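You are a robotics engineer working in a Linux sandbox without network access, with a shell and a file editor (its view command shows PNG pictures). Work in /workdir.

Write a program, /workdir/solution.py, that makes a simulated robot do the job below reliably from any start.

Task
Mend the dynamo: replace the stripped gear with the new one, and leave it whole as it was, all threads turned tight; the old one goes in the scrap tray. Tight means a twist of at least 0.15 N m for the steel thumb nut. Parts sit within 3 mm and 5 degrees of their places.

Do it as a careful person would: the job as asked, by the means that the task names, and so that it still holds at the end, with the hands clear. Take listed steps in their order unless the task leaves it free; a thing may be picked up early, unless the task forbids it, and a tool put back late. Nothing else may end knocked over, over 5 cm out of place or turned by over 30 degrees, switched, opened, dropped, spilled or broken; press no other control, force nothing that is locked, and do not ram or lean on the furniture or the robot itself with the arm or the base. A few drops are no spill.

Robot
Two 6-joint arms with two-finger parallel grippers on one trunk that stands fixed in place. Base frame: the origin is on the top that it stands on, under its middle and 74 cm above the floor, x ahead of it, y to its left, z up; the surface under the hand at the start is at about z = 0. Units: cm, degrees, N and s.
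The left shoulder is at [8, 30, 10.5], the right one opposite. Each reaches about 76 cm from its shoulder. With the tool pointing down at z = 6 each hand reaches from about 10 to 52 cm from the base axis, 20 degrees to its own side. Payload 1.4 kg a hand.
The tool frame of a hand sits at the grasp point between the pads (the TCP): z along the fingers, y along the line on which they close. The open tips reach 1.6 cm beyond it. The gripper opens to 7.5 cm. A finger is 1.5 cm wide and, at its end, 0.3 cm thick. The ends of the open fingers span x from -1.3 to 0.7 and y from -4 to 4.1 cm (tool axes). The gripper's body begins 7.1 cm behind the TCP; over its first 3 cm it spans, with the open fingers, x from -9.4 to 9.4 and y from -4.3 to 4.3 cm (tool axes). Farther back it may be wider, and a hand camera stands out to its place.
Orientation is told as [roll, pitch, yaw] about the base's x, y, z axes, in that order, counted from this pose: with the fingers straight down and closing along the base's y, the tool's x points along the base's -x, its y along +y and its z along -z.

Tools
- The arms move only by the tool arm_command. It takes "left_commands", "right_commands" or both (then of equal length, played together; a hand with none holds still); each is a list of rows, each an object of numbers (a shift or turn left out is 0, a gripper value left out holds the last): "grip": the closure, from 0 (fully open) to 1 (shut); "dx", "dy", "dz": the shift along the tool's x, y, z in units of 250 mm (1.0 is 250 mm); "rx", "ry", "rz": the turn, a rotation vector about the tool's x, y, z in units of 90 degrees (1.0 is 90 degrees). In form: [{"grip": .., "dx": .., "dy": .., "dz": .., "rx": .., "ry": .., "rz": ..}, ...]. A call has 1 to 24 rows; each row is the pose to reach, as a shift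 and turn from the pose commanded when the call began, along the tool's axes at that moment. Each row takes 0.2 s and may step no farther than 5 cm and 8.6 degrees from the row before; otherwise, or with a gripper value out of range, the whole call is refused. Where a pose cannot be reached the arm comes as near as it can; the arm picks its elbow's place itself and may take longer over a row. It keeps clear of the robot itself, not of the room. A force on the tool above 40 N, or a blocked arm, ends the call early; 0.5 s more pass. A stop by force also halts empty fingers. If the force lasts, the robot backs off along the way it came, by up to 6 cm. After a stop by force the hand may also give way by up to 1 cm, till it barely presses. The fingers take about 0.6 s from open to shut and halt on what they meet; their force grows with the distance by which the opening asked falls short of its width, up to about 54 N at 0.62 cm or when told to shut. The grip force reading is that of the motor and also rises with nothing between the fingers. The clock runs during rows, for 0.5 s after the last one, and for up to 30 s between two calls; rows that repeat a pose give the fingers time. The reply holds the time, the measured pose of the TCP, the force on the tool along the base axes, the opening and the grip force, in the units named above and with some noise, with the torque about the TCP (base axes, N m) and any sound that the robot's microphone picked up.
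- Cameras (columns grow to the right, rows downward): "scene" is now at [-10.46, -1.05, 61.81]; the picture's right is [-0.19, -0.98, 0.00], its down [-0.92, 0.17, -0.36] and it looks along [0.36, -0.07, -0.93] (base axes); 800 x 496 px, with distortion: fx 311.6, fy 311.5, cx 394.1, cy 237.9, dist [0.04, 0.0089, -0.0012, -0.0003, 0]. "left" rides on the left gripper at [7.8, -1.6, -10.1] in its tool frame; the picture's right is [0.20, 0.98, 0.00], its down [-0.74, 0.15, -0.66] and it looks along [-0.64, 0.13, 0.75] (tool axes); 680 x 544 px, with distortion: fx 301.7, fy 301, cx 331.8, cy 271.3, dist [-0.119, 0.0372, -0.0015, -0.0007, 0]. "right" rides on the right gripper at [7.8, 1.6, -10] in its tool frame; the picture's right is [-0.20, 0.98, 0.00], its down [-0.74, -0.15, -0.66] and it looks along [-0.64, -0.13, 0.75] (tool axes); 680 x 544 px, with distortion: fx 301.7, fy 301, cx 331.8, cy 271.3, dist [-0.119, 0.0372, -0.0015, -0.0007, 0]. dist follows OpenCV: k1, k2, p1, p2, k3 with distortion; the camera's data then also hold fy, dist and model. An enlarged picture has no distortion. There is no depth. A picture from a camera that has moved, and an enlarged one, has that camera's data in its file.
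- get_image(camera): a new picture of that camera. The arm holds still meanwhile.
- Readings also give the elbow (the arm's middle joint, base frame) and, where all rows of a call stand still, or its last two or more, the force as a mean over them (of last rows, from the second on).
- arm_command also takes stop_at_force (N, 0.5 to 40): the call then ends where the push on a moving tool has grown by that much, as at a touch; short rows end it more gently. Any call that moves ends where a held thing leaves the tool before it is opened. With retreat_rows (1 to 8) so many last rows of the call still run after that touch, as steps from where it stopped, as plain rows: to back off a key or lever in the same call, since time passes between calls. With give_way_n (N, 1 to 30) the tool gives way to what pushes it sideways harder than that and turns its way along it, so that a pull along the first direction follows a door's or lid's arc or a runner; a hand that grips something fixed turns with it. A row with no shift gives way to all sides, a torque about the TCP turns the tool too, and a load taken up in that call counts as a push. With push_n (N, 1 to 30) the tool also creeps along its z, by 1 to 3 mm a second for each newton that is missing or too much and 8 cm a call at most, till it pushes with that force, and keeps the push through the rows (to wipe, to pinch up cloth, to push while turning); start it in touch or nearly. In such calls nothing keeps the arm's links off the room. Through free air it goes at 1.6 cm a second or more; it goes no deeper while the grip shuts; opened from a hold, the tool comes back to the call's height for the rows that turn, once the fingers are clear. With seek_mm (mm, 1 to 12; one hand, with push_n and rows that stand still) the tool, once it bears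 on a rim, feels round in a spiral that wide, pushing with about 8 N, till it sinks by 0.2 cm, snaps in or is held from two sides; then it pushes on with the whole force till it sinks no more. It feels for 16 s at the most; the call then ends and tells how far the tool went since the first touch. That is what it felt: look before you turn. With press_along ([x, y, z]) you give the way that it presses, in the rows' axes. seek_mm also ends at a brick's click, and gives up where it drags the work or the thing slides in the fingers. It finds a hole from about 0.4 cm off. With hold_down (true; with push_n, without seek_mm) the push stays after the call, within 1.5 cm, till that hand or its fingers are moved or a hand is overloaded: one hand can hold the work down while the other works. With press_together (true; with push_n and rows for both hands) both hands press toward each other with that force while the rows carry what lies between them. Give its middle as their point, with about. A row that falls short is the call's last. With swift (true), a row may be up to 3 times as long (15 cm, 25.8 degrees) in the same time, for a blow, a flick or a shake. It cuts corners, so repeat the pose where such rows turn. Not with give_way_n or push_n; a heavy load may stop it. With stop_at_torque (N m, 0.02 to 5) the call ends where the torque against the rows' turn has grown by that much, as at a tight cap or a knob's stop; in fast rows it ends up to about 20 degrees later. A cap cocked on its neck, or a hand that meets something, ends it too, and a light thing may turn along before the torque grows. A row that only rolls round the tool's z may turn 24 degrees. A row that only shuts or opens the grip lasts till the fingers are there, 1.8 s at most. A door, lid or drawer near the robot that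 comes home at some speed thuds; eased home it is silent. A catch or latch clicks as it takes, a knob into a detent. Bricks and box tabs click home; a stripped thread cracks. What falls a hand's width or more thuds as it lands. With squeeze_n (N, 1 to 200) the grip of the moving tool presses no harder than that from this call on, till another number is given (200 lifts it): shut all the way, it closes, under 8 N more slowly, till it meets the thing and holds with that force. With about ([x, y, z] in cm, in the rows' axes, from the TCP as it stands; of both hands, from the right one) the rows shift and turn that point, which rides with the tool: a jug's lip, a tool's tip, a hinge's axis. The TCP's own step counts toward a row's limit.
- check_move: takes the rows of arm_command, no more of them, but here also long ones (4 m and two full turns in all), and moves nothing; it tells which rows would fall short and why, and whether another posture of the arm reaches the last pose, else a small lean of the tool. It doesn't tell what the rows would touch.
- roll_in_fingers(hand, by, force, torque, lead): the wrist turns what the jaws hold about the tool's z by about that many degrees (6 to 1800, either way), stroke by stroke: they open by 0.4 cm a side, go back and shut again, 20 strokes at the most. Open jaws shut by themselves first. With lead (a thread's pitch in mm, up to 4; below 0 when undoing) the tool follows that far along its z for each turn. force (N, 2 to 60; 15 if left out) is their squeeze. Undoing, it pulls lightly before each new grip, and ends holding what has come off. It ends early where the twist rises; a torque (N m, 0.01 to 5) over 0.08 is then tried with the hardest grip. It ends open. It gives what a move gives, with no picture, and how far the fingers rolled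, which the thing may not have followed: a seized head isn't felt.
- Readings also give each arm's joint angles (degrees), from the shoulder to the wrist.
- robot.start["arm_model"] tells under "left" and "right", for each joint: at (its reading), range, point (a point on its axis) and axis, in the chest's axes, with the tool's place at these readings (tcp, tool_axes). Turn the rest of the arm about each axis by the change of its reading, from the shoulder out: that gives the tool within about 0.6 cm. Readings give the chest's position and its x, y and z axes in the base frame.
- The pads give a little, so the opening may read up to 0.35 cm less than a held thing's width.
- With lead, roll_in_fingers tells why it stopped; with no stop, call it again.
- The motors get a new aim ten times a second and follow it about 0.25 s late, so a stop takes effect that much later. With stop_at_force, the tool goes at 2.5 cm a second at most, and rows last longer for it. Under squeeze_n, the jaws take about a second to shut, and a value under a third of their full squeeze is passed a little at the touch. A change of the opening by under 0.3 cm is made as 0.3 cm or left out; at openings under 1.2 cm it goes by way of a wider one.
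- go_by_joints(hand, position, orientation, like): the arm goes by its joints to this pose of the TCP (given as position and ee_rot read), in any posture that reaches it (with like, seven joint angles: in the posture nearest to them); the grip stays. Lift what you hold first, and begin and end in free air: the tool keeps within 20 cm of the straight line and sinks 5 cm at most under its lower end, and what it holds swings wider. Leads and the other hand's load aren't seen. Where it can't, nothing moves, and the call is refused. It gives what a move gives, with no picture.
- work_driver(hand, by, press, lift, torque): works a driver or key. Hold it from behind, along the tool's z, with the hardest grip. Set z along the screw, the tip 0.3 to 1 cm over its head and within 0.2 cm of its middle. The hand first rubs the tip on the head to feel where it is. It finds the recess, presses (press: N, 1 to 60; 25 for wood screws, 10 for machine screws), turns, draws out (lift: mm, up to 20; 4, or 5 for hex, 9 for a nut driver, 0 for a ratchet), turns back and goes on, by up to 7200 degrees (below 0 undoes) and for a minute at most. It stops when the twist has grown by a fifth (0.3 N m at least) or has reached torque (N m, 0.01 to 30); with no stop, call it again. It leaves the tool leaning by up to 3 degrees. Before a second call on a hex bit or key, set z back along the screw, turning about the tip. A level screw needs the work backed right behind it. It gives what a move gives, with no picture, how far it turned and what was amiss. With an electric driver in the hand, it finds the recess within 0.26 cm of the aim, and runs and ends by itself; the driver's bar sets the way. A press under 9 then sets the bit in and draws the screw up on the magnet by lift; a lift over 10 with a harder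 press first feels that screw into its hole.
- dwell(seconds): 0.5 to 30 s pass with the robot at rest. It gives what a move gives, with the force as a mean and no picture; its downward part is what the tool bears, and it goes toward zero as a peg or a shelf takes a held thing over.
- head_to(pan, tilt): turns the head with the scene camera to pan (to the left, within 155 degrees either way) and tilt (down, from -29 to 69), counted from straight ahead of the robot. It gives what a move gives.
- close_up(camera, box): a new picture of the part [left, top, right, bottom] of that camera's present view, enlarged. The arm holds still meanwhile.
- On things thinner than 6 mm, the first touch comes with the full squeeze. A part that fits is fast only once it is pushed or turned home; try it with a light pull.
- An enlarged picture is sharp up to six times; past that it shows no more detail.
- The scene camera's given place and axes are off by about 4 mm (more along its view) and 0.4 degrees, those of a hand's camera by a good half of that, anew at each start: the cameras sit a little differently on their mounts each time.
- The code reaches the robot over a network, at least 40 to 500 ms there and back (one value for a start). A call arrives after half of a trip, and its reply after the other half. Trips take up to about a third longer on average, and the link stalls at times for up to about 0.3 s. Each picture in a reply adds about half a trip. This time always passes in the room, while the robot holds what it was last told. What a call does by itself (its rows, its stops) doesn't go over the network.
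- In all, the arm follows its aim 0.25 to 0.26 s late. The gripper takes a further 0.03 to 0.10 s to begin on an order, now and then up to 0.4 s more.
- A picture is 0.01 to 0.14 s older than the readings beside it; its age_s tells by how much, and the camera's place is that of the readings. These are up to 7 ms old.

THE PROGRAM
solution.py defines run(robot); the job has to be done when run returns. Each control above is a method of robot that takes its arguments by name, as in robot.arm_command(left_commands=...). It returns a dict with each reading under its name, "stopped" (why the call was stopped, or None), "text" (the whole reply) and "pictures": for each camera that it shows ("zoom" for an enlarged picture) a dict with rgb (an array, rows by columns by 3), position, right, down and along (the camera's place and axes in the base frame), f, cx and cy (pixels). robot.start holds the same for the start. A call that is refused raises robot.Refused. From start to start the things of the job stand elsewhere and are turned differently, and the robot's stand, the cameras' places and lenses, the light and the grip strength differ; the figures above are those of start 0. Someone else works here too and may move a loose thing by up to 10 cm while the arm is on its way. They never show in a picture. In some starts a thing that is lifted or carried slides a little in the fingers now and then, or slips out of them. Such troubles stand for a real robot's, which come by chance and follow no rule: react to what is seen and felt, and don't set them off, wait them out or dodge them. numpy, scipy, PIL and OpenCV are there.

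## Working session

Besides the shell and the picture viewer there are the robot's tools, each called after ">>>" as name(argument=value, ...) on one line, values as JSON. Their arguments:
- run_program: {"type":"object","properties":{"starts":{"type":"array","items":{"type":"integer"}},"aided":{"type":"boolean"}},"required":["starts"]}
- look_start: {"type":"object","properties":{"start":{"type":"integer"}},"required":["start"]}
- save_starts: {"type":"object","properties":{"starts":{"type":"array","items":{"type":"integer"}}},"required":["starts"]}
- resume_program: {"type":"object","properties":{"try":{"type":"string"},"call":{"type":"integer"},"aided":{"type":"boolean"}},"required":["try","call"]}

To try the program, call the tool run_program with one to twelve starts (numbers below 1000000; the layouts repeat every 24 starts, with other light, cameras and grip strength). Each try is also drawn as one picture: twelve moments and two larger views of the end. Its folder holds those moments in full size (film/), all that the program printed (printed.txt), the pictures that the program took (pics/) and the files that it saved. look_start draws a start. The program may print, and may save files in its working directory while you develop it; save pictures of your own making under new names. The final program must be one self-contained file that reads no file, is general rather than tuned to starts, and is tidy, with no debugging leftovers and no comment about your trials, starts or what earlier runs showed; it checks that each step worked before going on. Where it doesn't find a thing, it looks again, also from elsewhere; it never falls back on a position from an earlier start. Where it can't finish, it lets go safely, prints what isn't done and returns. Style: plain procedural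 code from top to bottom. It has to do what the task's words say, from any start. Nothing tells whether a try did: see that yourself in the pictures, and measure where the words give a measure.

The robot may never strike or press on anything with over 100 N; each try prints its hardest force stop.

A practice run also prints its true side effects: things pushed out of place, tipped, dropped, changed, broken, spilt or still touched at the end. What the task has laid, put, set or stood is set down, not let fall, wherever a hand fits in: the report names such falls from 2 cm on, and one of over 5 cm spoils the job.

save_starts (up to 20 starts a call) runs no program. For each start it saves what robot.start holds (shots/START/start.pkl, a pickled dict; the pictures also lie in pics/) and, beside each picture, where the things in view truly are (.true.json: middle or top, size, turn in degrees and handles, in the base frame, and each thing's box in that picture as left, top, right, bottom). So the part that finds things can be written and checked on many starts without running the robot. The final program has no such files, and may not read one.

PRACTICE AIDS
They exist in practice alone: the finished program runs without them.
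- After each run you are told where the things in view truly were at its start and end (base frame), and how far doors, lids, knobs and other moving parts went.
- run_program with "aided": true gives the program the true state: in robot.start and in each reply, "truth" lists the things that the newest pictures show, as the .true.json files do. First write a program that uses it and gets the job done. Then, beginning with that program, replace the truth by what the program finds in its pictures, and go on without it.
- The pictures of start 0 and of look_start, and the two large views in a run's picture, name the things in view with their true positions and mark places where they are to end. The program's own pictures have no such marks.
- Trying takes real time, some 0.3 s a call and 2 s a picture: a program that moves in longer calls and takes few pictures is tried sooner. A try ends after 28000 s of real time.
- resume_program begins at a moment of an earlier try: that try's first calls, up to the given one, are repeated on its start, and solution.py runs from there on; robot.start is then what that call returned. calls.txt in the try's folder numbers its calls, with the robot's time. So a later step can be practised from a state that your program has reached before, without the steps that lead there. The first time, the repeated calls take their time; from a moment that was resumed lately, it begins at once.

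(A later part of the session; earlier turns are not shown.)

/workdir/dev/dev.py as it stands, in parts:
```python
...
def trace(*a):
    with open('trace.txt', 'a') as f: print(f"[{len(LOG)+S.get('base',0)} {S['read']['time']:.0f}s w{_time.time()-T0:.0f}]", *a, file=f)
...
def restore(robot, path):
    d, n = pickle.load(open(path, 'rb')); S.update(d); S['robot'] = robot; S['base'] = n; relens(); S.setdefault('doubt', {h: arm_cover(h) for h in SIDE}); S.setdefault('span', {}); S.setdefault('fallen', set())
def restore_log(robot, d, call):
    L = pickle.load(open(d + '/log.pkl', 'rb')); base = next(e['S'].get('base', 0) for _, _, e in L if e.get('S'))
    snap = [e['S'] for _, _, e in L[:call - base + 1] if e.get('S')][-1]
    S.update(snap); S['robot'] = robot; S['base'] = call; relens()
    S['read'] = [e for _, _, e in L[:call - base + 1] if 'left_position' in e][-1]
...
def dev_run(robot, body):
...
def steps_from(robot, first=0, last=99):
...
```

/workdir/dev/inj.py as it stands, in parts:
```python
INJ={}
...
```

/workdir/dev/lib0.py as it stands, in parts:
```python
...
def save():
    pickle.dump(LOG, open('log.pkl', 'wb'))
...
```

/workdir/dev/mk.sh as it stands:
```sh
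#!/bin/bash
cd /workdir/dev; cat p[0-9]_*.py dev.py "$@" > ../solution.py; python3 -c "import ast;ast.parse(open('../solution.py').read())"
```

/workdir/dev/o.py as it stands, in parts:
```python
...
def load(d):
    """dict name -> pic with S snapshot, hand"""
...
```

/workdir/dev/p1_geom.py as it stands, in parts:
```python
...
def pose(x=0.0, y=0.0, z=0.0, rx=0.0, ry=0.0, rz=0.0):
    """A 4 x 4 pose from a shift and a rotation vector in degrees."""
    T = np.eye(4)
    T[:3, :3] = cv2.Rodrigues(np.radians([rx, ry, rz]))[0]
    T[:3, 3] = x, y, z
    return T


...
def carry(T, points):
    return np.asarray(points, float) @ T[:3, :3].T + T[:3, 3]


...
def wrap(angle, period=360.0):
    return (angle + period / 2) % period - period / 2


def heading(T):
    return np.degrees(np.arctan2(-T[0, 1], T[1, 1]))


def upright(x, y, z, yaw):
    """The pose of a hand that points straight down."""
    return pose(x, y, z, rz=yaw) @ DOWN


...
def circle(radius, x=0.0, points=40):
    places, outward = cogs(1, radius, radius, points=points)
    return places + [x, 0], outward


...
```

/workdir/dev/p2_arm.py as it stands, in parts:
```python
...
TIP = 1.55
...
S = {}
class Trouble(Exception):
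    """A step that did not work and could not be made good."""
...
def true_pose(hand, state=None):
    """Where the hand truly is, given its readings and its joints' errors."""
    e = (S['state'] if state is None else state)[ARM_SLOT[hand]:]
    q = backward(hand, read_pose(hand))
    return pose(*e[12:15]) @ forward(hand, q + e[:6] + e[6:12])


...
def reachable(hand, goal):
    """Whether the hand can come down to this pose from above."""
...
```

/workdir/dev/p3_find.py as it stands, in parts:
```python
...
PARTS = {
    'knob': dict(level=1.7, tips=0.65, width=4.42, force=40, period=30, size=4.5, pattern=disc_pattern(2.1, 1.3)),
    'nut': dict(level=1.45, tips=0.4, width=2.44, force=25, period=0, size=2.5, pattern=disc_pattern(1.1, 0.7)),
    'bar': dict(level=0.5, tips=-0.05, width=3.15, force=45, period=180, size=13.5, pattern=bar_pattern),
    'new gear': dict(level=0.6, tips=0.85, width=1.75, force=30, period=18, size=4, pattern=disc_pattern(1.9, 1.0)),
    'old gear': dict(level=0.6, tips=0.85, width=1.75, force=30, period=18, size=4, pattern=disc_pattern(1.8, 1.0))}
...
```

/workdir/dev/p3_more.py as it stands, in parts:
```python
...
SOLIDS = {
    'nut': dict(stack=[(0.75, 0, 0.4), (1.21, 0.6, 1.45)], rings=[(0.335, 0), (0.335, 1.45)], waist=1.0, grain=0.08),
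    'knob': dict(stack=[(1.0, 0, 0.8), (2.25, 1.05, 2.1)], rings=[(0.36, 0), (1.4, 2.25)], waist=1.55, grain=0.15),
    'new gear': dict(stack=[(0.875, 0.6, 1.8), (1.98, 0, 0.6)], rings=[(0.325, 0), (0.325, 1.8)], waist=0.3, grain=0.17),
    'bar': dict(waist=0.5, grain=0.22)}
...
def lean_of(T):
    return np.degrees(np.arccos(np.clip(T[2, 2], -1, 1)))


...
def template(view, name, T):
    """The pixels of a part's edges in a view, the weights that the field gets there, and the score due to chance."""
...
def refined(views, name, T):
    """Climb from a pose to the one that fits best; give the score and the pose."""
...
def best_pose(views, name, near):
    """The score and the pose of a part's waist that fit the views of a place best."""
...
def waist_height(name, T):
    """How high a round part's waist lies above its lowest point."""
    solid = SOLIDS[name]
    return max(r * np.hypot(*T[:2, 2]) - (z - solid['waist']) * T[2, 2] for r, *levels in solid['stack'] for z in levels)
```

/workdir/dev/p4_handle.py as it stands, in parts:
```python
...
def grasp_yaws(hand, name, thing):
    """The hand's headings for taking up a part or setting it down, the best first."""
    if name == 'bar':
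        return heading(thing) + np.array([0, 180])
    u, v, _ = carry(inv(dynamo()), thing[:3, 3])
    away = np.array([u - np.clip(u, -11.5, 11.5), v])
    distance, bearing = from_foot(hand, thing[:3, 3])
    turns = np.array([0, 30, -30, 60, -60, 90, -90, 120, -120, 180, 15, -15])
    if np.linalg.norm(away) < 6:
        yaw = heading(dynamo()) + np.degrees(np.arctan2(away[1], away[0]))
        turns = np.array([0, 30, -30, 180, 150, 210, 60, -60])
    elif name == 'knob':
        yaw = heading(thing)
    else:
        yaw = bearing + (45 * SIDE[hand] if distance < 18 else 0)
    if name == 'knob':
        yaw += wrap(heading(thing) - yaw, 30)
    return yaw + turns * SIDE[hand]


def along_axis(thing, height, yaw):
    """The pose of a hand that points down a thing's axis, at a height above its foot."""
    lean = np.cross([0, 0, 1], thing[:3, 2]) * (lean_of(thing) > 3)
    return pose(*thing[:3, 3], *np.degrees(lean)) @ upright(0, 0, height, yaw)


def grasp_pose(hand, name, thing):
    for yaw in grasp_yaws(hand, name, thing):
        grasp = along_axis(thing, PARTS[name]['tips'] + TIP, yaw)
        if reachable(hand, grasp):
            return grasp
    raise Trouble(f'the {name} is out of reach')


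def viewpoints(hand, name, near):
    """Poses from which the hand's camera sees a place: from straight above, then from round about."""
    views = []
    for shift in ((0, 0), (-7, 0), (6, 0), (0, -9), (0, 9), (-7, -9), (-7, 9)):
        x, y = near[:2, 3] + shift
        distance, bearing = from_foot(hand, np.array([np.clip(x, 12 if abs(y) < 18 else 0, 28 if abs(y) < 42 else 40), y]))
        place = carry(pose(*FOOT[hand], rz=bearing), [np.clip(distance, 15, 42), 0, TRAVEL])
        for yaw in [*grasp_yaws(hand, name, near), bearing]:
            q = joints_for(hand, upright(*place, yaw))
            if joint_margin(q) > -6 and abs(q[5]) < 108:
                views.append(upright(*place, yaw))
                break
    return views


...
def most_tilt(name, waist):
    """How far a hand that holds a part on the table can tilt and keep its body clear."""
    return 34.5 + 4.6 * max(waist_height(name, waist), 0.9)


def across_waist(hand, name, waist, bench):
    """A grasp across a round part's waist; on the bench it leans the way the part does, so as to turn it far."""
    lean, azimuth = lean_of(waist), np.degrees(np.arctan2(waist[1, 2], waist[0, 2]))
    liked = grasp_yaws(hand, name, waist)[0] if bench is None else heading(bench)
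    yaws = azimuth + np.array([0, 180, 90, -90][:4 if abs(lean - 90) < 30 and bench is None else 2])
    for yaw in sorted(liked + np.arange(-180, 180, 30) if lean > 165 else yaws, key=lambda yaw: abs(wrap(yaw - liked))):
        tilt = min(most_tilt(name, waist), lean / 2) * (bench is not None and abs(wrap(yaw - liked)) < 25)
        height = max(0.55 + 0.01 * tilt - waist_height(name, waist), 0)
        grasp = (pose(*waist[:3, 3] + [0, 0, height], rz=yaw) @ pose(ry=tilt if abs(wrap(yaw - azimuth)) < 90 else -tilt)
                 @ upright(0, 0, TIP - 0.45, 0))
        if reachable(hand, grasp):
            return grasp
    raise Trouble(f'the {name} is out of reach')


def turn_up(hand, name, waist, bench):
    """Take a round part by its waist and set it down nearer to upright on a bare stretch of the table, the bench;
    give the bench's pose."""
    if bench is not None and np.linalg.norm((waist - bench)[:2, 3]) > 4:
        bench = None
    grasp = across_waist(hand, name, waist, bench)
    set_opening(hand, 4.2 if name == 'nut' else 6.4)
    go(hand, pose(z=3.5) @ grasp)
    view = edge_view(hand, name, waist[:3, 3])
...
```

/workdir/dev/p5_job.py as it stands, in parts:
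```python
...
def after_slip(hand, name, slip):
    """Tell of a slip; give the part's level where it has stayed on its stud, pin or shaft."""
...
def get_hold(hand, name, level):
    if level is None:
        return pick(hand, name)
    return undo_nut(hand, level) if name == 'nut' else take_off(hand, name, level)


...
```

View /tmp/a.png

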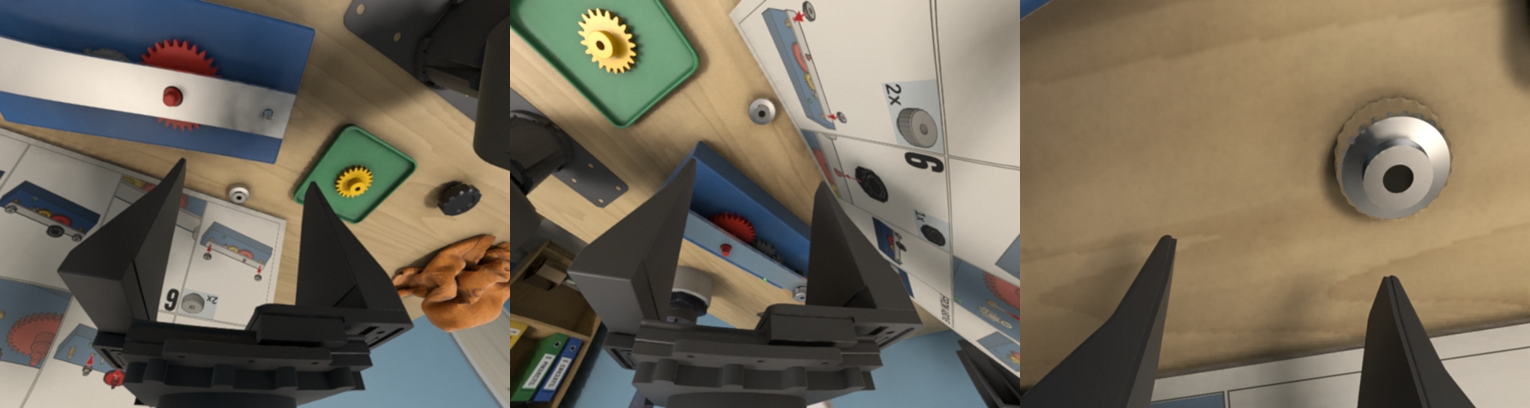

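```bash
cd /workdir/runs; python3 - <<'E'
import pickle,numpy as np,glob
for d in ['031_start30']+sorted(glob.glob('032_*'))+sorted(glob.glob('027_*')):
    L=pickle.load(open(d+'/log.pkl','rb')); last=None; lasti=0
    for i,(k,a,e) in enumerate(L):
        for t in e.get('truth',[]) if e['pics'] else []:
            if t['name']=='dynamo leaflet':
                c=np.array(t['centre'])
                if last is not None and np.linalg.norm(c-last)>0.35:
                    print(d,lasti,i,last[:2],c[:2],t['yaw'])
                    for j in range(max(lasti,i-6),i):
                        kk,aa,ee=L[j]
                        if kk=='arm_command':
                            h='left' if 'left_commands' in aa else 'right'; print('     ',j,h,ee[h+'_position'],ee[h+'_ee_rot'])
                last=c; lasti=i
E
```

```text
031_start30 154 159 [40.1  0.8] [41.   0.9] -92.0
      155 left [28.22, 19.84, 12.38] [0.7, -0.1, -129.9]
      157 left [28.64, 20.29, 12.34] [-0.2, -0.6, -24.3]
      158 left [28.22, 20.42, 6.15] [0.1, -0.2, -24.0]
031_start30 159 165 [41.   0.9] [42.4  0.7] -95.0
      160 left [28.37, 20.4, 3.61] [0.2, 0.2, -24.1]
      161 left [28.38, 20.39, 2.87] [-0.2, 0.1, -24.0]
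      162 left [28.4, 20.44, 2.2] [-0.1, -0.3, -24.3]
      163 left [28.73, 20.25, 1.98] [-0.3, -0.9, -24.5]
      164 left [28.8, 20.17, 3.78] [-0.3, -1.0, -24.6]
032_start36 585 593 [39.9  7.3] [41.8  7.1] -94.0
      587 left [23.05, 35.15, 11.73] [-1.3, 3.5, -27.5]
      588 left [23.22, 31.92, 11.69] [-1.2, 3.4, -35.6]
      589 left [26.04, 31.4, 10.01] [3.0, 31.1, -33.7]
      590 left [26.08, 31.37, 9.99] [3.2, 31.2, -33.6]
      591 left [26.09, 31.37, 9.99] [3.2, 31.2, -33.6]
      592 left [23.19, 32.0, 11.57] [-0.8, 3.7, -35.3]
032_start37 217 224 [40.  7.] [41.3  7.3] -88.0
      218 right [20.49, 5.54, 11.16] [-1.5, -2.9, 116.8]
      219 right [21.6, -11.88, 12.6] [0.9, -3.2, 50.4]
      220 right [25.37, -7.69, 6.06] [0.0, 21.9, 50.2]
      221 right [25.35, -7.66, 6.1] [0.1, 21.8, 50.3]
      222 right [25.35, -7.66, 6.1] [0.1, 21.8, 50.3]
      223 right [21.8, -12.18, 12.13] [0.6, -2.2, 50.2]
032_start37 318 323 [41.3  7.3] [43.4  7.3] -85.0
      320 right [27.25, -12.1, 12.7] [-2.8, -0.2, 144.2]
      321 right [32.41, -8.76, 12.64] [2.6, -1.8, -5.8]
      322 right [32.16, -8.77, 7.55] [2.8, -1.7, -6.2]
032_start37 323 331 [43.4  7.3] [44.7  7.5] -83.0
      325 right [31.59, -8.4, 5.0] [2.4, -1.3, -6.1]
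      326 right [31.66, -8.36, 4.77] [2.4, -1.7, -6.3]
      327 right [31.79, -8.3, 4.17] [2.8, -1.8, -6.3]
      328 right [32.03, -8.25, 3.82] [2.4, -2.2, -6.7]
      329 right [31.98, -8.38, 12.58] [2.3, -2.2, -6.7]
      330 right [27.78, -8.79, 12.88] [2.9, 0.8, -59.4]
032_start38 313 316 [40.6  7. ] [40.6  6.1] -89.0
      314 left [30.41, 32.5, 10.28] [2.4, -4.7, 8.3]
      315 left [21.92, 4.18, 10.63] [4.6, -3.5, -88.3]
032_start40 129 134 [40.2  6.4] [42.   6.5] -92.0
      131 left [27.84, 18.85, 12.66] [1.9, 0.6, -132.7]
      132 left [28.2, 19.12, 12.26] [0.4, -1.4, -24.3]
      133 left [28.16, 19.19, 5.19] [0.6, -1.1, -23.9]
032_start40 134 140 [42.   6.5] [42.5  6.6] -93.0
      135 left [27.64, 19.92, 3.07] [0.3, -1.2, -23.7]
      136 left [27.63, 19.97, 3.08] [0.3, -1.4, -23.7]
      137 left [27.77, 20.11, 3.04] [0.8, -1.4, -24.2]
      138 left [27.93, 19.94, 12.03] [0.4, -2.0, -24.1]
      139 left [27.93, 19.32, 12.51] [-1.5, -0.1, 79.2]
```

```bash
cd /workdir/dev; python3 - <<'E'
def sub(f,a,b,n=1):
    s=open(f).read(); assert s.count(a)>=1,(f,a); open(f,'w').write(s.replace(a,b))
sub('p4_handle.py','''def grasp_pose(hand, name, thing):
    for yaw in grasp_yaws(hand, name, thing):
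        grasp = along_axis(thing, PARTS[name]['tips'] + TIP, yaw)
        if reachable(hand, grasp):
            return grasp
    raise Trouble(f'the {name} is out of reach')
''','''def trespass(T):
    """By how many steps of 2 cm the gripper's body reaches into the room behind the work, where the leaflet leans."""
    x, y, z = carry(T, [[x, y, -7.1] for x in (-9.4, 9.4) for y in (-4.3, 4.3)]).T
    return np.max((x - 30 - 0.36 * z) * (np.abs(y) < 30), initial=0) // 2


def best_grasp(hand, name, grasps):
    for grasp in sorted(grasps, key=trespass):
        if reachable(hand, grasp):
            return grasp
    raise Trouble(f'the {name} is out of reach')


def grasp_pose(hand, name, thing):
    return best_grasp(hand, name, [along_axis(thing, PARTS[name]['tips'] + TIP, yaw) for yaw in grasp_yaws(hand, name, thing)])
''')
sub('p4_handle.py',"28 if abs(y) < 42 else 40","26 if abs(y) < 39 else 40")
sub('p4_handle.py',"turns = np.array([0, 30, -30, 180, 150, 210, 60, -60])","turns = np.array([0, 30, -30, 180, 150, 210, 60, -60, 90, -90])")
s=open('p4_handle.py').read()
old=s[s.index("    for yaw in sorted(liked + np.arange(-180"):s.index("def turn_up")]
new='''    grasps = []
    for yaw in sorted(liked + np.arange(-180, 180, 30) if lean > 165 or lean < 15 else yaws, key=lambda yaw: abs(wrap(yaw - liked))):
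        tilt = min(most_tilt(name, waist), lean / 2) * (bench is not None and abs(wrap(yaw - liked)) < 25)
        height = max(0.55 + 0.01 * tilt - waist_height(name, waist), 0)
        grasps.append(pose(*waist[:3, 3] + [0, 0, height], rz=yaw) @ pose(ry=tilt if abs(wrap(yaw - azimuth)) < 90 else -tilt)
                      @ upright(0, 0, TIP - 0.45, 0))
    return best_grasp(hand, name, grasps)


'''
open('p4_handle.py','w').write(s.replace(old,new))
E
cat > r3.py <<'E'
def body(robot):
    restore(robot,'/workdir/runs/032_start41/ck_3.pkl')
    INJ['right','nut']=[[0,0.5,0]]
    S['base']=178; 
    steps_from(robot,3,4)
def run(robot): dev_run(robot,body)
E
grep -n '=====' ../runs/032_start41/trace.txt ../runs/032_start36/trace.txt ../runs/032_start40/trace.txt| cut -c1-120; sed -n '/INJECTED right/,+2p' ../runs/032_start41/trace.txt; sed -n 176,183p ../runs/032_start41/calls.txt
```

```text
../runs/032_start41/trace.txt:2:[0 0s w0] ===== 0 finding the dynamo and the new gear
../runs/032_start41/trace.txt:7:[11 17s w24] ===== 1 taking the knob off
../runs/032_start41/trace.txt:15:[31 48s w59] ===== 2 taking the left nut off
../runs/032_start41/trace.txt:51:[105 196s w272] ===== 3 taking the right nut off
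../runs/032_start36/trace.txt:2:[0 0s w0] ===== 0 finding the dynamo and the new gear
../runs/032_start36/trace.txt:7:[11 14s w19] ===== 1 taking the knob off
../runs/032_start36/trace.txt:15:[31 42s w55] ===== 2 taking the left nut off
../runs/032_start36/trace.txt:50:[103 178s w250] ===== 3 taking the right nut off
../runs/032_start36/trace.txt:87:[182 333s w463] ===== 4 taking the cover bar off
../runs/032_start36/trace.txt:95:[206 369s w499] ===== 5 putting the stripped gear in the scrap tray
../runs/032_start36/trace.txt:106:[230 398s w534] ===== 6 fitting the new gear
../runs/032_start36/trace.txt:133:[309 471s w633] ===== 7 putting the cover bar back
../runs/032_start36/trace.txt:159:[384 554s w741] ===== 8 screwing the left nut tight
../runs/032_start36/trace.txt:205:[475 707s w942] ===== 9 screwing the right nut tight
../runs/032_start36/trace.txt:253:[574 876s w1192] ===== 10 pressing the knob on
../runs/032_start40/trace.txt:2:[0 0s w0] ===== 0 finding the dynamo and the new gear
../runs/032_start40/trace.txt:7:[11 17s w19] ===== 1 taking the knob off
../runs/032_start40/trace.txt:15:[32 51s w53] ===== 2 taking the left nut off
[178 351s w482] INJECTED right nut [22.8 -1.2 10.3] 0 ([24.9, -0.6, 4.5], 180)
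[191 367s w502] inspect nut 0.39 [24.78 -0.86  4.35] 179 ([24.9, -0.6, 4.5], 180)
[196 377s w509]   closer [0.08 0.08 0.  ] [24.8 -0.9  5.5  0.   0.   6.5]
176 350.0 s arm_command
177 351.3 s arm_command
178 351.5 s get_image
179 352.5 s arm_command
180 353.5 s arm_command
181 354.6 s arm_command
182 355.5 s arm_command
183 358.3 s arm_command
```

```bash
cd /workdir/dev; cat > rs.sh <<'E'
#!/bin/bash
# rs.sh RUN CALL HAND NAME STEP_FROM STEP_TO ACTION : resume right after an injected or real slip
cat > tmp.py <<EOF
def body(robot):
    restore_log(robot,'/workdir/runs/$1',$2); hand,name='$3','$4'
    here=true_pose(hand); S['held'][hand]=None; S['place'][hand,name]=pose(*here[:2,3],rz=wrap(heading(here)+70,180)-70)
    level=after_slip(hand,name,'slipped')
    held=get_hold(hand,name,level)
    $7
    steps_from(robot,$5,$6)
def run(robot): dev_run(robot,body)
EOF
./mk.sh tmp.py
E
chmod +x rs.sh; cat > tr.sh <<'E'
#!/bin/bash
grep -v 'settle\|^  File\|^    \|\] case \|turned\|grip nut' /workdir/runs/$1/trace.txt | cut -c1-${2:-170}
E
chmod +x tr.sh; ./rs.sh 032_start41 178 right nut 0 0 "park(hand,name,held)"
```

```text
(no output)
```

>>> resume_program(try="032_start41", call=178, aided=true)

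```text
start 41: the program ran to its end; ended at 648 s after 191 calls; force stops 0; side effects: none; picture: runs/033_start41/film.png
truly, at the start (base frame, cm): dynamo case middle [19.2, 7.2, 3.6], turned -84.0 degrees; large gear middle [18.9, 10.7, 5.7], turned -84.0 degrees; new gear middle [21.0, 31.0, 1.3], turned 90.0 degrees; cover bar middle [19.2, 7.2, 6.2], turned -84.0 degrees; steel thumb nut middle [18.2, 17.2, 7.2], turned -84.0 degrees; steel thumb nut middle [20.2, -2.7, 7.2], turned -84.0 degrees; hand knob middle [18.9, 10.7, 7.8], turned -84.0 degrees; stripped gear middle [19.5, 5.7, 4.9], turned -75.0 degrees; scrap tray inside top [22.7, -18.0, 0.4], turned -93.0 degrees; spares tray middle [21.0, 31.0, 0.6], turned -90.0 degrees; scrap tray middle [22.7, -18.0, 1.2], turned -93.0 degrees; dynamo leaflet middle [39.8, -1.9, 13.3], turned -90.0 degrees; tape measure middle [65.0, -43.0, 3.3], turned -70.0 degrees; offcut bin middle [62.0, -58.0, 6.3], turned -90.0 degrees; orange t-shirt middle [28.9, 64.7, 3.1], its own corners (two of the hem, then the upper outer ends) [[32.1, 65.8, 0.9], [29.5, 66.5, 0.1], [23.1, 73.3, 0.1], [31.6, 54.7, 0.2]], the middle of its top edge [24.5, 63.0, 0.2], 21% lying open; magnifying glass middle [63.0, 66.0, 0.9], turned -65.0 degrees
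truly, at the end (base frame, cm): dynamo case middle [19.0, 7.6, 3.6], turned -83.0 degrees; large gear middle [18.5, 11.1, 5.7], turned -83.0 degrees; new gear middle [21.0, 31.0, 1.3], turned 90.0 degrees; cover bar middle [19.0, 7.6, 6.2], turned -83.0 degrees; steel thumb nut middle [20.8, 17.0, 4.5], turned -86.0 degrees; steel thumb nut middle [26.3, -43.2, 0.7], turned 75.0 degrees; hand knob middle [17.6, 45.5, 1.1], turned 0.0 degrees; stripped gear middle [19.3, 6.1, 4.9], turned -74.0 degrees; scrap tray inside top [22.7, -18.0, 0.4], turned -93.0 degrees; spares tray middle [21.0, 31.0, 0.6], turned -90.0 degrees; scrap tray middle [22.7, -18.0, 1.2], turned -93.0 degrees; orange t-shirt middle [28.9, 64.7, 3.1], its own corners (two of the hem, then the upper outer ends) [[32.1, 65.8, 0.9], [29.5, 66.5, 0.1], [23.1, 73.3, 0.1], [31.6, 54.7, 0.2]], the middle of its top edge [24.5, 63.0, 0.2], 21% lying open; dynamo leaflet middle [39.8, -1.9, 13.3], turned -90.0 degrees; tape measure middle [65.0, -43.0, 3.3], turned -70.0 degrees; offcut bin middle [62.0, -58.0, 6.3], turned -90.0 degrees
slipped
CRASH Trouble('the nut could not be turned upright')
```

```bash
cd /workdir/dev; ./tr.sh 033_start41; ./rs.sh 032_start36 593 left knob 0 0 "put_knob_on(hand,name,held)"
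```

```text
[191 366s w450] inspect nut 0.39 [24.8  -0.86  4.45] 180 ([24.9, -0.6, 4.5], 180)
[196 377s w458]   closer [ 0. -0.  0.] [24.8 -0.9  5.6  0.   0.   6.5]
[198 381s w460]   lower -0.03 [-0.8, 0.2, 1.4] True
[199 383s w462]   took 2.44 [ 0.1 -0.   1.1 -0.  -0.1  6.6]
[203 390s w473] bare 0 1.0 [ 26. -44.   0.   0.   0.   0.]
[203 390s w473]   set at 180 [ 26.1 -44.    1.5  -0.    0.   40. ]
[206 400s w484]   lower 1.11 [-0.6, 0.0, 0.7] False
[207 401s w485]   lower 1.12 [-1.0, -0.4, 1.4] False
[219 415s w502] inspect nut 0.42 [ 25.68 -43.68   0.03] 180 ([26.3, -43.4, 0.7], 180)
[225 425s w509]   closer [ 0.32 -0.16  0.  ] [ 25.7 -43.7   1.2   0.    0.   10. ]
[227 430s w512]   lower 0.22 [0.9, 0.0, 1.4] False
[228 432s w514]   took 2.44 [-0.   0.1  1.4  0.2 -0.2  9.8]
[229 434s w515]   set at 180 [ 26.  -44.1   1.9   0.    0.   40. ]
[233 442s w522]   lower 0.48 [-0.4, -0.5, 0.9] False
[245 456s w539] inspect nut 0.42 [ 25.76 -44.11   0.15] 180 ([26.4, -43.7, 0.7], 180)
[251 465s w546]   closer [0.16 0.   0.  ] [ 25.8 -44.1   1.3   0.    0.   10. ]
[253 470s w548]   lower 0.02 [-1.0, 0.1, 2.5] True
[254 472s w550]   took 2.44 [-0.2 -0.2  1.2  0.2 -0.6  9.8]
[255 474s w551]   set at 179 [ 25.8 -44.    1.6   0.   -0.   40. ]
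[259 481s w558]   lower 0.63 [-0.6, 0.6, 0.7] False
[260 483s w559]   lower 0.63 [-0.9, 1.0, 1.5] False
[272 496s w575] inspect nut 0.42 [ 26.   -44.08   0.03] 180 ([26.5, -43.7, 0.7], 180)
[278 506s w582]   closer [ 0.08 -0.08  0.  ] [ 26.  -44.1   1.2   0.    0.   10. ]
[280 511s w585]   lower 0.1 [0.1, -0.3, 4.7] True
[281 513s w587]   took 2.44 [-0.2 -0.1  1.3  0.  -0.1  9.9]
[282 514s w589]   set at 180 [ 25.8 -44.    1.7   0.   -0.   40. ]
[286 522s w598]   lower 0.49 [0.1, -0.1, 1.8] False
[298 536s w616] inspect nut 0.41 [ 25.76 -44.11   0.03] 180 ([26.3, -43.6, 0.7], 180)
[304 546s w624]   closer [0.16 0.08 0.  ] [ 25.8 -44.1   1.2   0.    0.   10. ]
[306 551s w627]   lower 0.06 [0.0, 0.7, 6.7] True
[307 553s w630]   took 2.44 [-0.1 -0.2  1.2  0.5 -0.2  9.8]
[308 554s w631]   set at 179 [ 25.8 -43.9   1.7  -0.   -0.   40. ]
[312 562s w640]   lower 0.54 [-1.9, 1.8, -0.4] False
[313 564s w642]   lower 0.54 [0.6, 0.6, 1.2] False
[325 577s w659] inspect nut 0.41 [ 25.76 -43.92   0.15] 180 ([26.3, -43.5, 0.7], 180)
[331 588s w668]   closer [-0.08 -0.16  0.  ] [ 25.8 -43.9   1.3   0.    0.   10. ]
[333 592s w671]   lower -0.01 [0.5, 0.9, 2.1] True
[334 594s w674]   took 2.44 [-0.   0.1  1.2  0.2  0.1 10. ]
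[335 596s w676]   set at 180 [ 26.1 -44.1   1.6   0.   -0.   40. ]
[339 604s w687]   lower 0.59 [0.1, 0.9, 1.2] False
[340 605s w688]   lower 0.59 [0.3, 0.0, 2.0] False
[352 619s w708] inspect nut 0.42 [ 26.16 -44.08   0.1 ] 180 ([26.7, -43.5, 0.7], 180)
[358 629s w718]   closer [ 0.   -0.08  0.  ] [ 26.2 -44.1   1.3   0.    0.   10. ]
[360 633s w721]   lower 0.01 [2.2, -1.6, 2.9] True
[361 635s w724]   took 2.45 [ 0.  -0.2  1.2  0.3 -0.2  9.8]
[362 637s w726]   set at 180 [ 25.9 -43.8   1.7  -0.   -0.   40. ]
[366 645s w736]   lower 0.58 [0.3, 0.1, 1.7] False
[367 646s w738]   lower 0.58 [2.3, 0.2, 1.7] False
[369 648s w740] Traceback (most recent call last):
```

>>> resume_program(try="032_start36", call=593, aided=true)

```text
start 36: the program ran to its end; ended at 1229 s after 233 calls; force stops 0; side effects: none; picture: runs/034_start36/film.png
truly, at the start (base frame, cm): dynamo case middle [19.4, 9.1, 3.6], turned -79.0 degrees; large gear middle [18.7, 12.5, 5.7], turned -79.0 degrees; new gear middle [21.0, 31.0, 1.3], turned 90.0 degrees; cover bar middle [19.4, 9.1, 6.2], turned -79.0 degrees; steel thumb nut middle [17.4, 18.9, 7.2], turned -79.0 degrees; steel thumb nut middle [21.4, -0.7, 7.2], turned -79.0 degrees; hand knob middle [18.7, 12.5, 7.8], turned -79.0 degrees; stripped gear middle [19.8, 7.6, 4.9], turned -70.0 degrees; scrap tray inside top [21.0, -20.3, 0.4], turned -79.0 degrees; spares tray middle [21.0, 31.0, 0.6], turned -90.0 degrees; scrap tray middle [21.0, -20.3, 1.2], turned -79.0 degrees; dynamo leaflet middle [39.9, 7.3, 13.3], turned -90.0 degrees; tape measure middle [65.0, -43.0, 3.3], turned -70.0 degrees; orange t-shirt middle [28.9, 64.7, 3.1], its own corners (two of the hem, then the upper outer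 ends) [[32.1, 65.8, 0.9], [29.5, 66.5, 0.1], [23.1, 73.3, 0.1], [31.6, 54.7, 0.2]], the middle of its top edge [24.5, 63.0, 0.2], 21% lying open; offcut bin middle [62.0, -58.0, 6.3], turned -90.0 degrees
truly, at the end (base frame, cm): dynamo case middle [19.2, 9.2, 3.6], turned -78.0 degrees; large gear middle [18.5, 12.6, 5.7], turned -78.0 degrees; new gear middle [19.5, 7.7, 4.9], turned -123.0 degrees; cover bar middle [19.2, 9.1, 6.2], turned -78.0 degrees; steel thumb nut middle [17.1, 18.9, 7.2], turned -21.0 degrees; steel thumb nut middle [21.3, -0.6, 7.2], turned 81.0 degrees; hand knob middle [18.5, 12.6, 7.8], turned 42.0 degrees; stripped gear middle [20.6, -20.7, 1.3], turned 157.0 degrees; scrap tray inside top [21.0, -20.3, 0.4], turned -79.0 degrees; scrap tray middle [21.0, -20.3, 1.2], turned -79.0 degrees; spares tray middle [20.9, 31.0, 0.6], turned -89.0 degrees; dynamo leaflet middle [41.8, 7.1, 13.3], turned -94.0 degrees
slipped
ALL DONE
```

```bash
cd /workdir/dev; ./tr.sh 034_start36
```

```text
[606 911s w1086] inspect knob 0.36 [21.4  31.55  1.82] 179 ([21.2, 31.4, 1.5], 180)
[611 917s w1091]   closer [-0.2  -0.35  0.  ] [21.4 31.6  2.9  0.   0.  51.4]
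[613 921s w1093]   lower 0.03 [0.6, -0.9, 1.8] True
[614 923s w1095]   took 4.41 [-0.  -0.   1.1 -0.2 -0.9  0.1]
[618 928s w1102] bare 0 1.0 [26. 44.  0.  0.  0.  0.]
[618 928s w1102]   set at 179 [ 26.   44.    1.7  -0.    0.  -40. ]
[621 936s w1110]   lower 1.78 [0.3, 0.2, 0.3] False
[622 937s w1111]   lower 1.77 [1.5, 1.5, 0.5] False
[634 950s w1126] inspect knob 0.38 [26.01 43.74  1.5 ] 180 None
[640 961s w1133]   closer [ 0.1  -0.05  0.  ] [ 26.5  43.3   2.7  13.5  37.  -38.5]
[642 965s w1136]   lower 0.01 [-0.8, 0.6, 0.8] True
[643 967s w1137]   took 4.38 [ -0.2   0.    1.4  13.6 -36.9 -38.5]
[644 968s w1139]   set at 97 [ 25.2  44.7   3.2 -15.3 -42.2 -38. ]
[648 977s w1147]   lower 1.15 [0.0, -0.6, 0.0] False
[649 978s w1148]   lower 1.15 [-0.6, -1.3, -0.1] False
[661 991s w1162] inspect knob 0.1 [27.   44.76  2.53] 93 ([26.3, 44.9, 2.3], 90)
[672 1008s w1183] inspect knob 0.07 [36.82 23.24  3.44] 129 ([26.3, 44.9, 2.3], 90)
[683 1025s w1200] inspect knob -0.02 [ 8.86 38.    1.2 ] 73 ([26.3, 44.9, 2.3], 90)
[697 1047s w1221] inspect knob 0.08 [37.04 23.13  3.61] 57 ([26.3, 44.9, 2.3], 90)
[712 1068s w1244] inspect knob 0.11 [26.9  44.44  2.53] 90 ([26.3, 44.9, 2.3], 90)
[718 1079s w1250]   closer [-0.2   0.25  0.  ] [ 27.5  44.    3.3  14.8  43.2 -35.9]
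[720 1083s w1252]   lower -0.06 [2.5, -0.7, -0.9] True
[721 1086s w1254]   took 4.44 [   0.    -0.1    1.1    0.1 -135.2   -0.2]
[722 1087s w1255]   set at 5 [ 25.6  44.5   2.5 -14.  -38.3 -38.3]
[726 1095s w1262]   lower 1.07 [-0.5, 1.7, -0.2] False
[727 1096s w1263]   lower 1.06 [-0.8, -0.2, 0.2] False
[739 1110s w1277] inspect knob 0.37 [25.74 44.25  2.3 ] 0 ([25.7, 44.3, 1.1], 0)
[744 1118s w1283] closely knob 0.42 [25.72 44.18  0.61  0.84  0.44 11.92]
[755 1132s w1297] inspect knob 0.37 [25.84 44.35  2.2 ] 1 ([25.7, 44.3, 1.1], 0)
[759 1136s w1300]   closer [ 0.4  -0.35  0.  ] [ 25.8  44.4   3.3   0.    0.  124.3]
[761 1140s w1302]   lower 0.01 [0.2, -0.1, 1.2] True
[762 1142s w1303]   took 4.44 [   0.     0.1    1.1  -46.4 -173.    -0.5]
[766 1146s w1307] bare 0 1.0 [26. 44.  0.  0.  0.  0.]
[766 1146s w1307]   set at 1 [ 26.   44.    2.6   0.   -0.  -40. ]
[769 1155s w1313]   lower 1.52 [1.4, 0.9, 1.7] False
[770 1156s w1314]   lower 1.52 [0.2, 0.3, 1.2] False
[782 1169s w1330] inspect knob 0.37 [26.16 43.65  2.3 ] 1 ([26.0, 43.8, 1.1], 0)
[787 1178s w1336] closely knob 0.44 [26.1  43.61  0.48  0.6   0.03 -3.13]
[798 1192s w1353] inspect knob 0.37 [26.26 43.81  2.15] 1 ([26.0, 43.8, 1.1], 0)
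[803 1201s w1359] closely knob 0.72 [26.36 43.69  0.13  0.22 -0.16 -2.61]
[805 1206s w1362]   lower -0.05 [-1.7, -0.2, -0.5] True
[806 1208s w1363]   grip knob 4.41 34.9
[808 1209s w1366] in hand knob 1 0.65 [-0.1   0.05 -0.16  0.14 -0.21  0.09]
[811 1214s w1371] in hand knob 1 0.65 [-0.11  0.05 -0.18  0.14 -1.15  0.5 ]
[814 1215s w1375] in hand knob 1 0.65 [-0.12  0.05 -0.17  0.27 -1.08  0.7 ]
[816 1218s w1378]   hover [[-0.07, 0.1, -0.05]] [-0.1  0.2  0.2]
[818 1219s w1381]   hover [[-0.02, -0.02, 0.03]] [ 0.1  0.1 -0.1]
[819 1222s w1383]   lower 0.03 [-0.1, 0.9, 1.8] True
[820 1222s w1384] in hand knob 1 0.64 [-0.12  0.05 -0.17  0.51 -1.22  0.78]
[821 1222s w1386] threaded knob [-3.45 -0.01  6.86  0.35 -0.16 -0.  ] [-0.1, 0.9, 1.8]
[823 1226s w1392] ODD left [18.3 12.5  8.8]  ['heard: snap'] w 4.38 F [0.8, -3.6, 24.9]
[823 1226s w1392] pushed at [-3.52 -0.12  8.84] [ 0.   0.8 -0.7] F [0.8, -3.6, 24.9] T [-0.38, -0.03, 0.01] w 4.38 57.9  ['heard: snap']
[826 1229s w1397] ALL DONE
```

```bash
cd /workdir/runs; python3 - <<'E'
import pickle
L=pickle.load(open('033_start41/log.pkl','rb'))
for i in range(219-178,226-178):
    print(i,L[i][0],L[i][2].get('text','')[:300] if L[i][0]=='check_move' else '', L[i][1] if L[i][0]=='check_move' else '')
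print(L[41][2].get('right_position'),[ (e['right_position'],e['right_ee_rot'],e['right_joint angles']) for _,_,e in L[36:42] if 'right_joint angles' in e][-1])
E
cd ../dev; cat > t42.py <<'E'
exec(open('o.py').read())
import sys
res=[]
for f in sorted(glob.glob('/workdir/runs/03[1-9]*/insp_*.pkl')):
    d=pickle.load(open(f,'rb'))
    if d['name']!=sys.argv[1]: continue
    S['state']=d['state']; out=[]
    for mod in eval(sys.argv[2]):
        SOLIDS[d['name']].update(mod)
        sc,w=best_pose(d['views'],d['name'],d['near']); out+= [round(sc,2),w[:3,3].round(1),round(lean_of(w)),'|']
    print(f[14:].replace('insp_','')[:-4],d['truth'],*out)
E
timeout 550 python3 t42.py knob "[dict(stack=[(1.0,0,0.8),(2.3,1.05,2.1)]),dict(stack=[(1.0,0,0.8),(2.33,1.15,2.1)])]"
```

```text
41 close_up  
42 check_move right hand would fall short: row 1, 2 (row 1: joint 6 at its end (1 is at the shoulder); short by 1.8 cm and 155.0 degrees; another posture of the arm reaches the last pose) {'right_commands': [{'dx': 0.038035186747541375, 'dy': -0.008738747687950764, 'dz': 0.06662575432585185, 'rx': 0.020832418629266995, 'ry': -0.0087789396409501, 'rz': 1.9611948601687719}, {'dx': 0.03686148021822532, 'dy': -0.043582348580864336, 'dz': 0.4679760397161972, 'rx': -0.6175198491161618, 'ry': -0.028068756196603303, 'rz': 1.8605800992082644}]}
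43 check_move every row is in reach {'right_commands': [{'dx': 0.003955531203269906, 'dy': -0.007983268595579318, 'dz': 0.06861560900391772, 'rx': -0.012912171208547428, 'ry': 0.00968158158095332, 'rz': -1.7053635220509626}, {'dx': 0.0025564716016598155, 'dy': -0.026326821371922618, 'dz': 0.4582209339444734, 'rx': -0.01291217120854765, 'ry': 0.009681581580953015, 'rz': -1.7053635220509626}]}
44 arm_command  
45 arm_command  
46 arm_command  
47 close_up  
None ([26.05, -44.0, 13.02], [3.4, 0.5, -140.6], [-45.4, -10.9, 0.0, 113.4, 74.1, 89.9, 95.2])
031_start30/43 ([24.1, 19.5, 4.9], 0) 0.25 [24.1 19.5  5.6] 1 | 0.25 [24.1 19.6  5.6] 1 |
032_start29/122 ([23.8, 42.7, 1.1], 0) 0.39 [23.8 43.3  1.9] 0 | 0.39 [23.8 43.3  1.9] 0 |
032_start29/46 ([22.8, 28.6, 1.9], 35) 0.25 [23.1 29.   2.5] 0 | 0.26 [23.2 29.   2.2] 0 |
032_start29/62 ([22.8, 28.6, 1.9], 35) 0.24 [23.1 28.8  2.4] 0 | 0.23 [23.1 28.8  2.2] 0 |
032_start29/78 ([22.8, 28.6, 1.9], 35) 0.23 [23.1 28.7  2.4] 0 | 0.23 [23.1 28.7  2.1] 0 |
032_start29/94 ([22.8, 28.6, 1.9], 35) 0.23 [22.9 29.1  1.9] 0 | 0.23 [23.  29.1  1.9] 0 |
032_start36/606 ([21.2, 31.4, 1.5], 180) 0.39 [21.5 31.5  1.8] 180 | 0.39 [21.5 31.5  1.8] 180 |
032_start36/635 ([23.6, 43.3, 1.1], 180) 0.38 [23.8 43.5  1.2] 180 | 0.38 [23.8 43.5  1. ] 180 |
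032_start36/663 ([23.7, 43.2, 1.1], 180) 0.37 [24.  43.3  1.2] 180 | 0.37 [24.  43.5  1.1] 180 |
032_start36/691 ([23.9, 43.1, 1.1], 180) 0.38 [24.2 43.3  1.2] 180 | 0.38 [24.2 43.3  1.2] 180 |
032_start36/719 None 0.38 [24.  43.5  1.2] 180 | 0.38 [23.9 43.5  1.2] 180 |
032_start36/747 None 0.38 [23.9 43.5  1.2] 180 | 0.38 [24.  43.5  1.1] 180 |
032_start36/775 ([23.6, 43.1, 1.1], 180) 0.38 [23.9 43.3  1.3] 180 | 0.38 [23.9 43.3  1.1] 180 |
034_start36/606 ([21.2, 31.4, 1.5], 180) 0.39 [21.5 31.5  1.8] 180 | 0.39 [21.4 31.5  1.7] 179 |
034_start36/634 None 0.39 [26.  43.8  1.2] 180 | 0.39 [26.1 43.8  1.2] 180 |
034_start36/661 ([26.3, 44.9, 2.3], 90) 0.09 [27.1 44.7  2.5] 93 | 0.06 [27.1 44.7  2.5] 93 |
034_start36/672 ([26.3, 44.9, 2.3], 90) 0.06 [37.4 23.2  3.6] 56 | 0.04 [38.5 22.7  1.8] 66 |
034_start36/683 ([26.3, 44.9, 2.3], 90) -0.02 [ 9.2 37.9  0.8] 93 | -0.01 [ 9.1 37.7  0.6] 95 |
034_start36/697 ([26.3, 44.9, 2.3], 90) 0.07 [36.3 23.2  3.3] 123 | 0.08 [36.4 23.   2.4] 118 |
034_start36/712 ([26.3, 44.9, 2.3], 90) 0.09 [26.8 44.4  2.4] 93 | 0.07 [26.8 44.4  2.6] 87 |
034_start36/739 ([25.7, 44.3, 1.1], 0) 0.37 [25.8 44.3  2. ] 0 | 0.38 [25.9 44.3  1.7] 0 |
034_start36/755 ([25.7, 44.3, 1.1], 0) 0.37 [26.  44.4  1.9] 0 | 0.37 [26.  44.4  1.9] 0 |
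034_start36/782 ([26.0, 43.8, 1.1], 0) 0.37 [26.1 43.7  1.9] 1 | 0.37 [26.1 43.7  1.8] 1 |
034_start36/798 ([26.0, 43.8, 1.1], 0) 0.37 [26.1 43.8  2. ] 1 | 0.37 [26.2 43.8  2. ] 1 |
```

```bash
cd /workdir/dev; sed -n '/INJECTED left knob/,/===== 2/p' ../runs/032_start29/trace.txt | cut -c1-130; cat > t43.py <<'E'
exec(open('o.py').read())
import sys
ims=[]
for run,call,lean in (('032_start29',46,35),('034_start36',661,90),('032_start35',300,18)):
    d=pickle.load(open(f'/workdir/runs/{run}/insp_{call}.pkl','rb')); S['state']=d['state']; name=d['name']
    best=max((refined(d['views'],name,pose(*d['waist'][:3,3],rz=a)@pose(ry=lean)) for a in range(0,360,30)),key=lambda f:f[0] if abs(lean_of(f[1])-lean)<12 else -1)
    print(run,d['score'],best[0],best[1][:3,3],lean_of(best[1]))
    row=[]
    P=load(run); z=[p for k,p in P.items() if 'zoom' in k and call-8<p['call']<=call]
    for v,p in zip(d['views'],z[-3:]):
        im=Image.open(p['file']).convert('RGB'); w,h=im.size; im=im.crop((w//2-160,h//2-160,w//2+160,h//2+160)).resize((256,256))
        f=np.repeat((np.abs(v['field'])*200).astype(np.uint8)[...,None],3,2)[32:96,32:96]; f=cv2.resize(f,None,fx=4,fy=4,interpolation=cv2.INTER_NEAREST)
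        for T,c in ((d['waist'],(255,0,0)),(best[1],(0,255,0))):
            for x,y in (template(v,name,T)[0]-32+0.5)*4: cv2.circle(f,(int(x),int(y)),1,c,-1)
        row+=[np.array(im),f]
    ims.append(np.hstack(row))
Image.fromarray(np.vstack(ims)).save('/tmp/a.png')
E
python3 t43.py
```

```text
[33 49s w51] INJECTED left knob [23.2 33.3 11.8] -47 ([22.8, 28.6, 1.9], 35)
[39 56s w57] case left 57 surprise 2.3 [ 0.04  0.05  0.15  0.26  0.2  -0.13]
[42 60s w61] case left 33 surprise 0.8 [ 0.04  0.04  0.04 -0.17  0.    0.08]
[45 65s w69] case left 29 surprise 1.6 [-0.02  0.14  0.12 -0.24 -0.18 -0.18]
[46 65s w72] inspect knob 0.25 [23.22 28.98  2.35] 0 ([22.8, 28.6, 1.9], 35)
[51 74s w79] closely knob 0.38 [22.9  29.03  0.97 -0.02 -0.2   0.61]
[55 81s w85] case left 56 surprise 1.9 [ 0.02  0.19  0.16 -0.26 -0.15 -0.16]
[58 85s w89] case left 53 surprise 1.3 [-0.08  0.02 -0.03 -0.19 -0.24 -0.09]
[62 90s w97] inspect knob 0.24 [23.17 28.78  2.45] 0 ([22.8, 28.6, 1.9], 35)
[67 100s w106] closely knob 0.39 [22.88 28.98  1.1   0.11  0.56  2.56]
[71 106s w112] case left 57 surprise 1.8 [ 0.03  0.11  0.05 -0.14 -0.22  0.08]
[74 111s w118] case left 55 surprise 1.3 [-0.08  0.01 -0.03 -0.14 -0.26 -0.03]
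[78 115s w129] inspect knob 0.23 [23.12 28.97  2.52] 24 ([22.8, 28.6, 1.9], 35)
[83 126s w139] closely knob 0.37 [ 22.53  29.41   1.03  10.49  20.58 -11.85]
[87 133s w147] case left 57 surprise 1.9 [-0.09  0.13  0.14 -0.18  0.1  -0.28]
[90 137s w152] case left 53 surprise 1.4 [-0.07  0.02 -0.03 -0.18 -0.31  0.09]
[94 142s w161] inspect knob 0.23 [22.96 28.95  2.75] 25 ([22.8, 28.6, 1.9], 35)
[99 151s w169]   closer [-0.05  0.25  0.  ] [ 23.   29.    3.8   0.    0.  -40. ]
[101 156s w172]   lower -0.02 [0.6, 0.5, 1.9] True
[102 158s w174]   took 4.42 [  -0.     0.     1.1  -49.7 -147.4   11.2]
[106 165s w183] bare 26 0.982 [ 24.   43.5   0.    0.    0.  -15. ]
[106 165s w183]   set at 1 [ 23.5  43.6   2.5  -3.4 -25.9 -14.7]
[109 174s w192]   lower 1.08 [-0.5, -0.6, 0.8] False
[110 176s w194]   lower 1.09 [-1.9, -1.0, 0.0] False
[115 182s w200] case left 25 surprise 0.9 [-0.03  0.01  0.04 -0.22  0.08 -0.19]
[118 187s w205] case left 0 surprise 0.0 [0. 0. 0. 0. 0. 0.]
[121 192s w211] case left 16 surprise 1.1 [ 0.05 -0.04 -0.18  0.35 -0.02  0.11]
[122 192s w213] inspect knob 0.38 [23.8 43.3  2.2] 0 ([23.8, 42.7, 1.1], 0)
[127 201s w222] closely knob 0.72 [ 23.89  43.33   0.15  -0.17  -0.08 -16.16]
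[129 206s w225]   lower -0.06 [4.8, 3.1, 0.2] True
[130 208s w227]   grip knob 4.38 35.4
[132 210s w229] in hand knob 1 0.69 [-0.05  0.07 -0.26 -0.28 -0.69  0.39]
[136 215s w234]   lower 0.84 [-0.7, 0.0, 1.2] False
[137 216s w236]   lower 0.84 [-0.6, -0.6, -0.1] False
[139 219s w238] ===== 2 taking the left nut off
032_start29 0.2533214213311071 0.24473671075981776 [23.072 29.007  2.65 ] 29.442857820707644
034_start36 0.09528884880744022 0.09789720897439007 [27.   44.76  2.53] 93.2
032_start35 0.16737262714620005 0.1315399975343534 [20.268 23.884  0.52 ] 12.671909415477764
```

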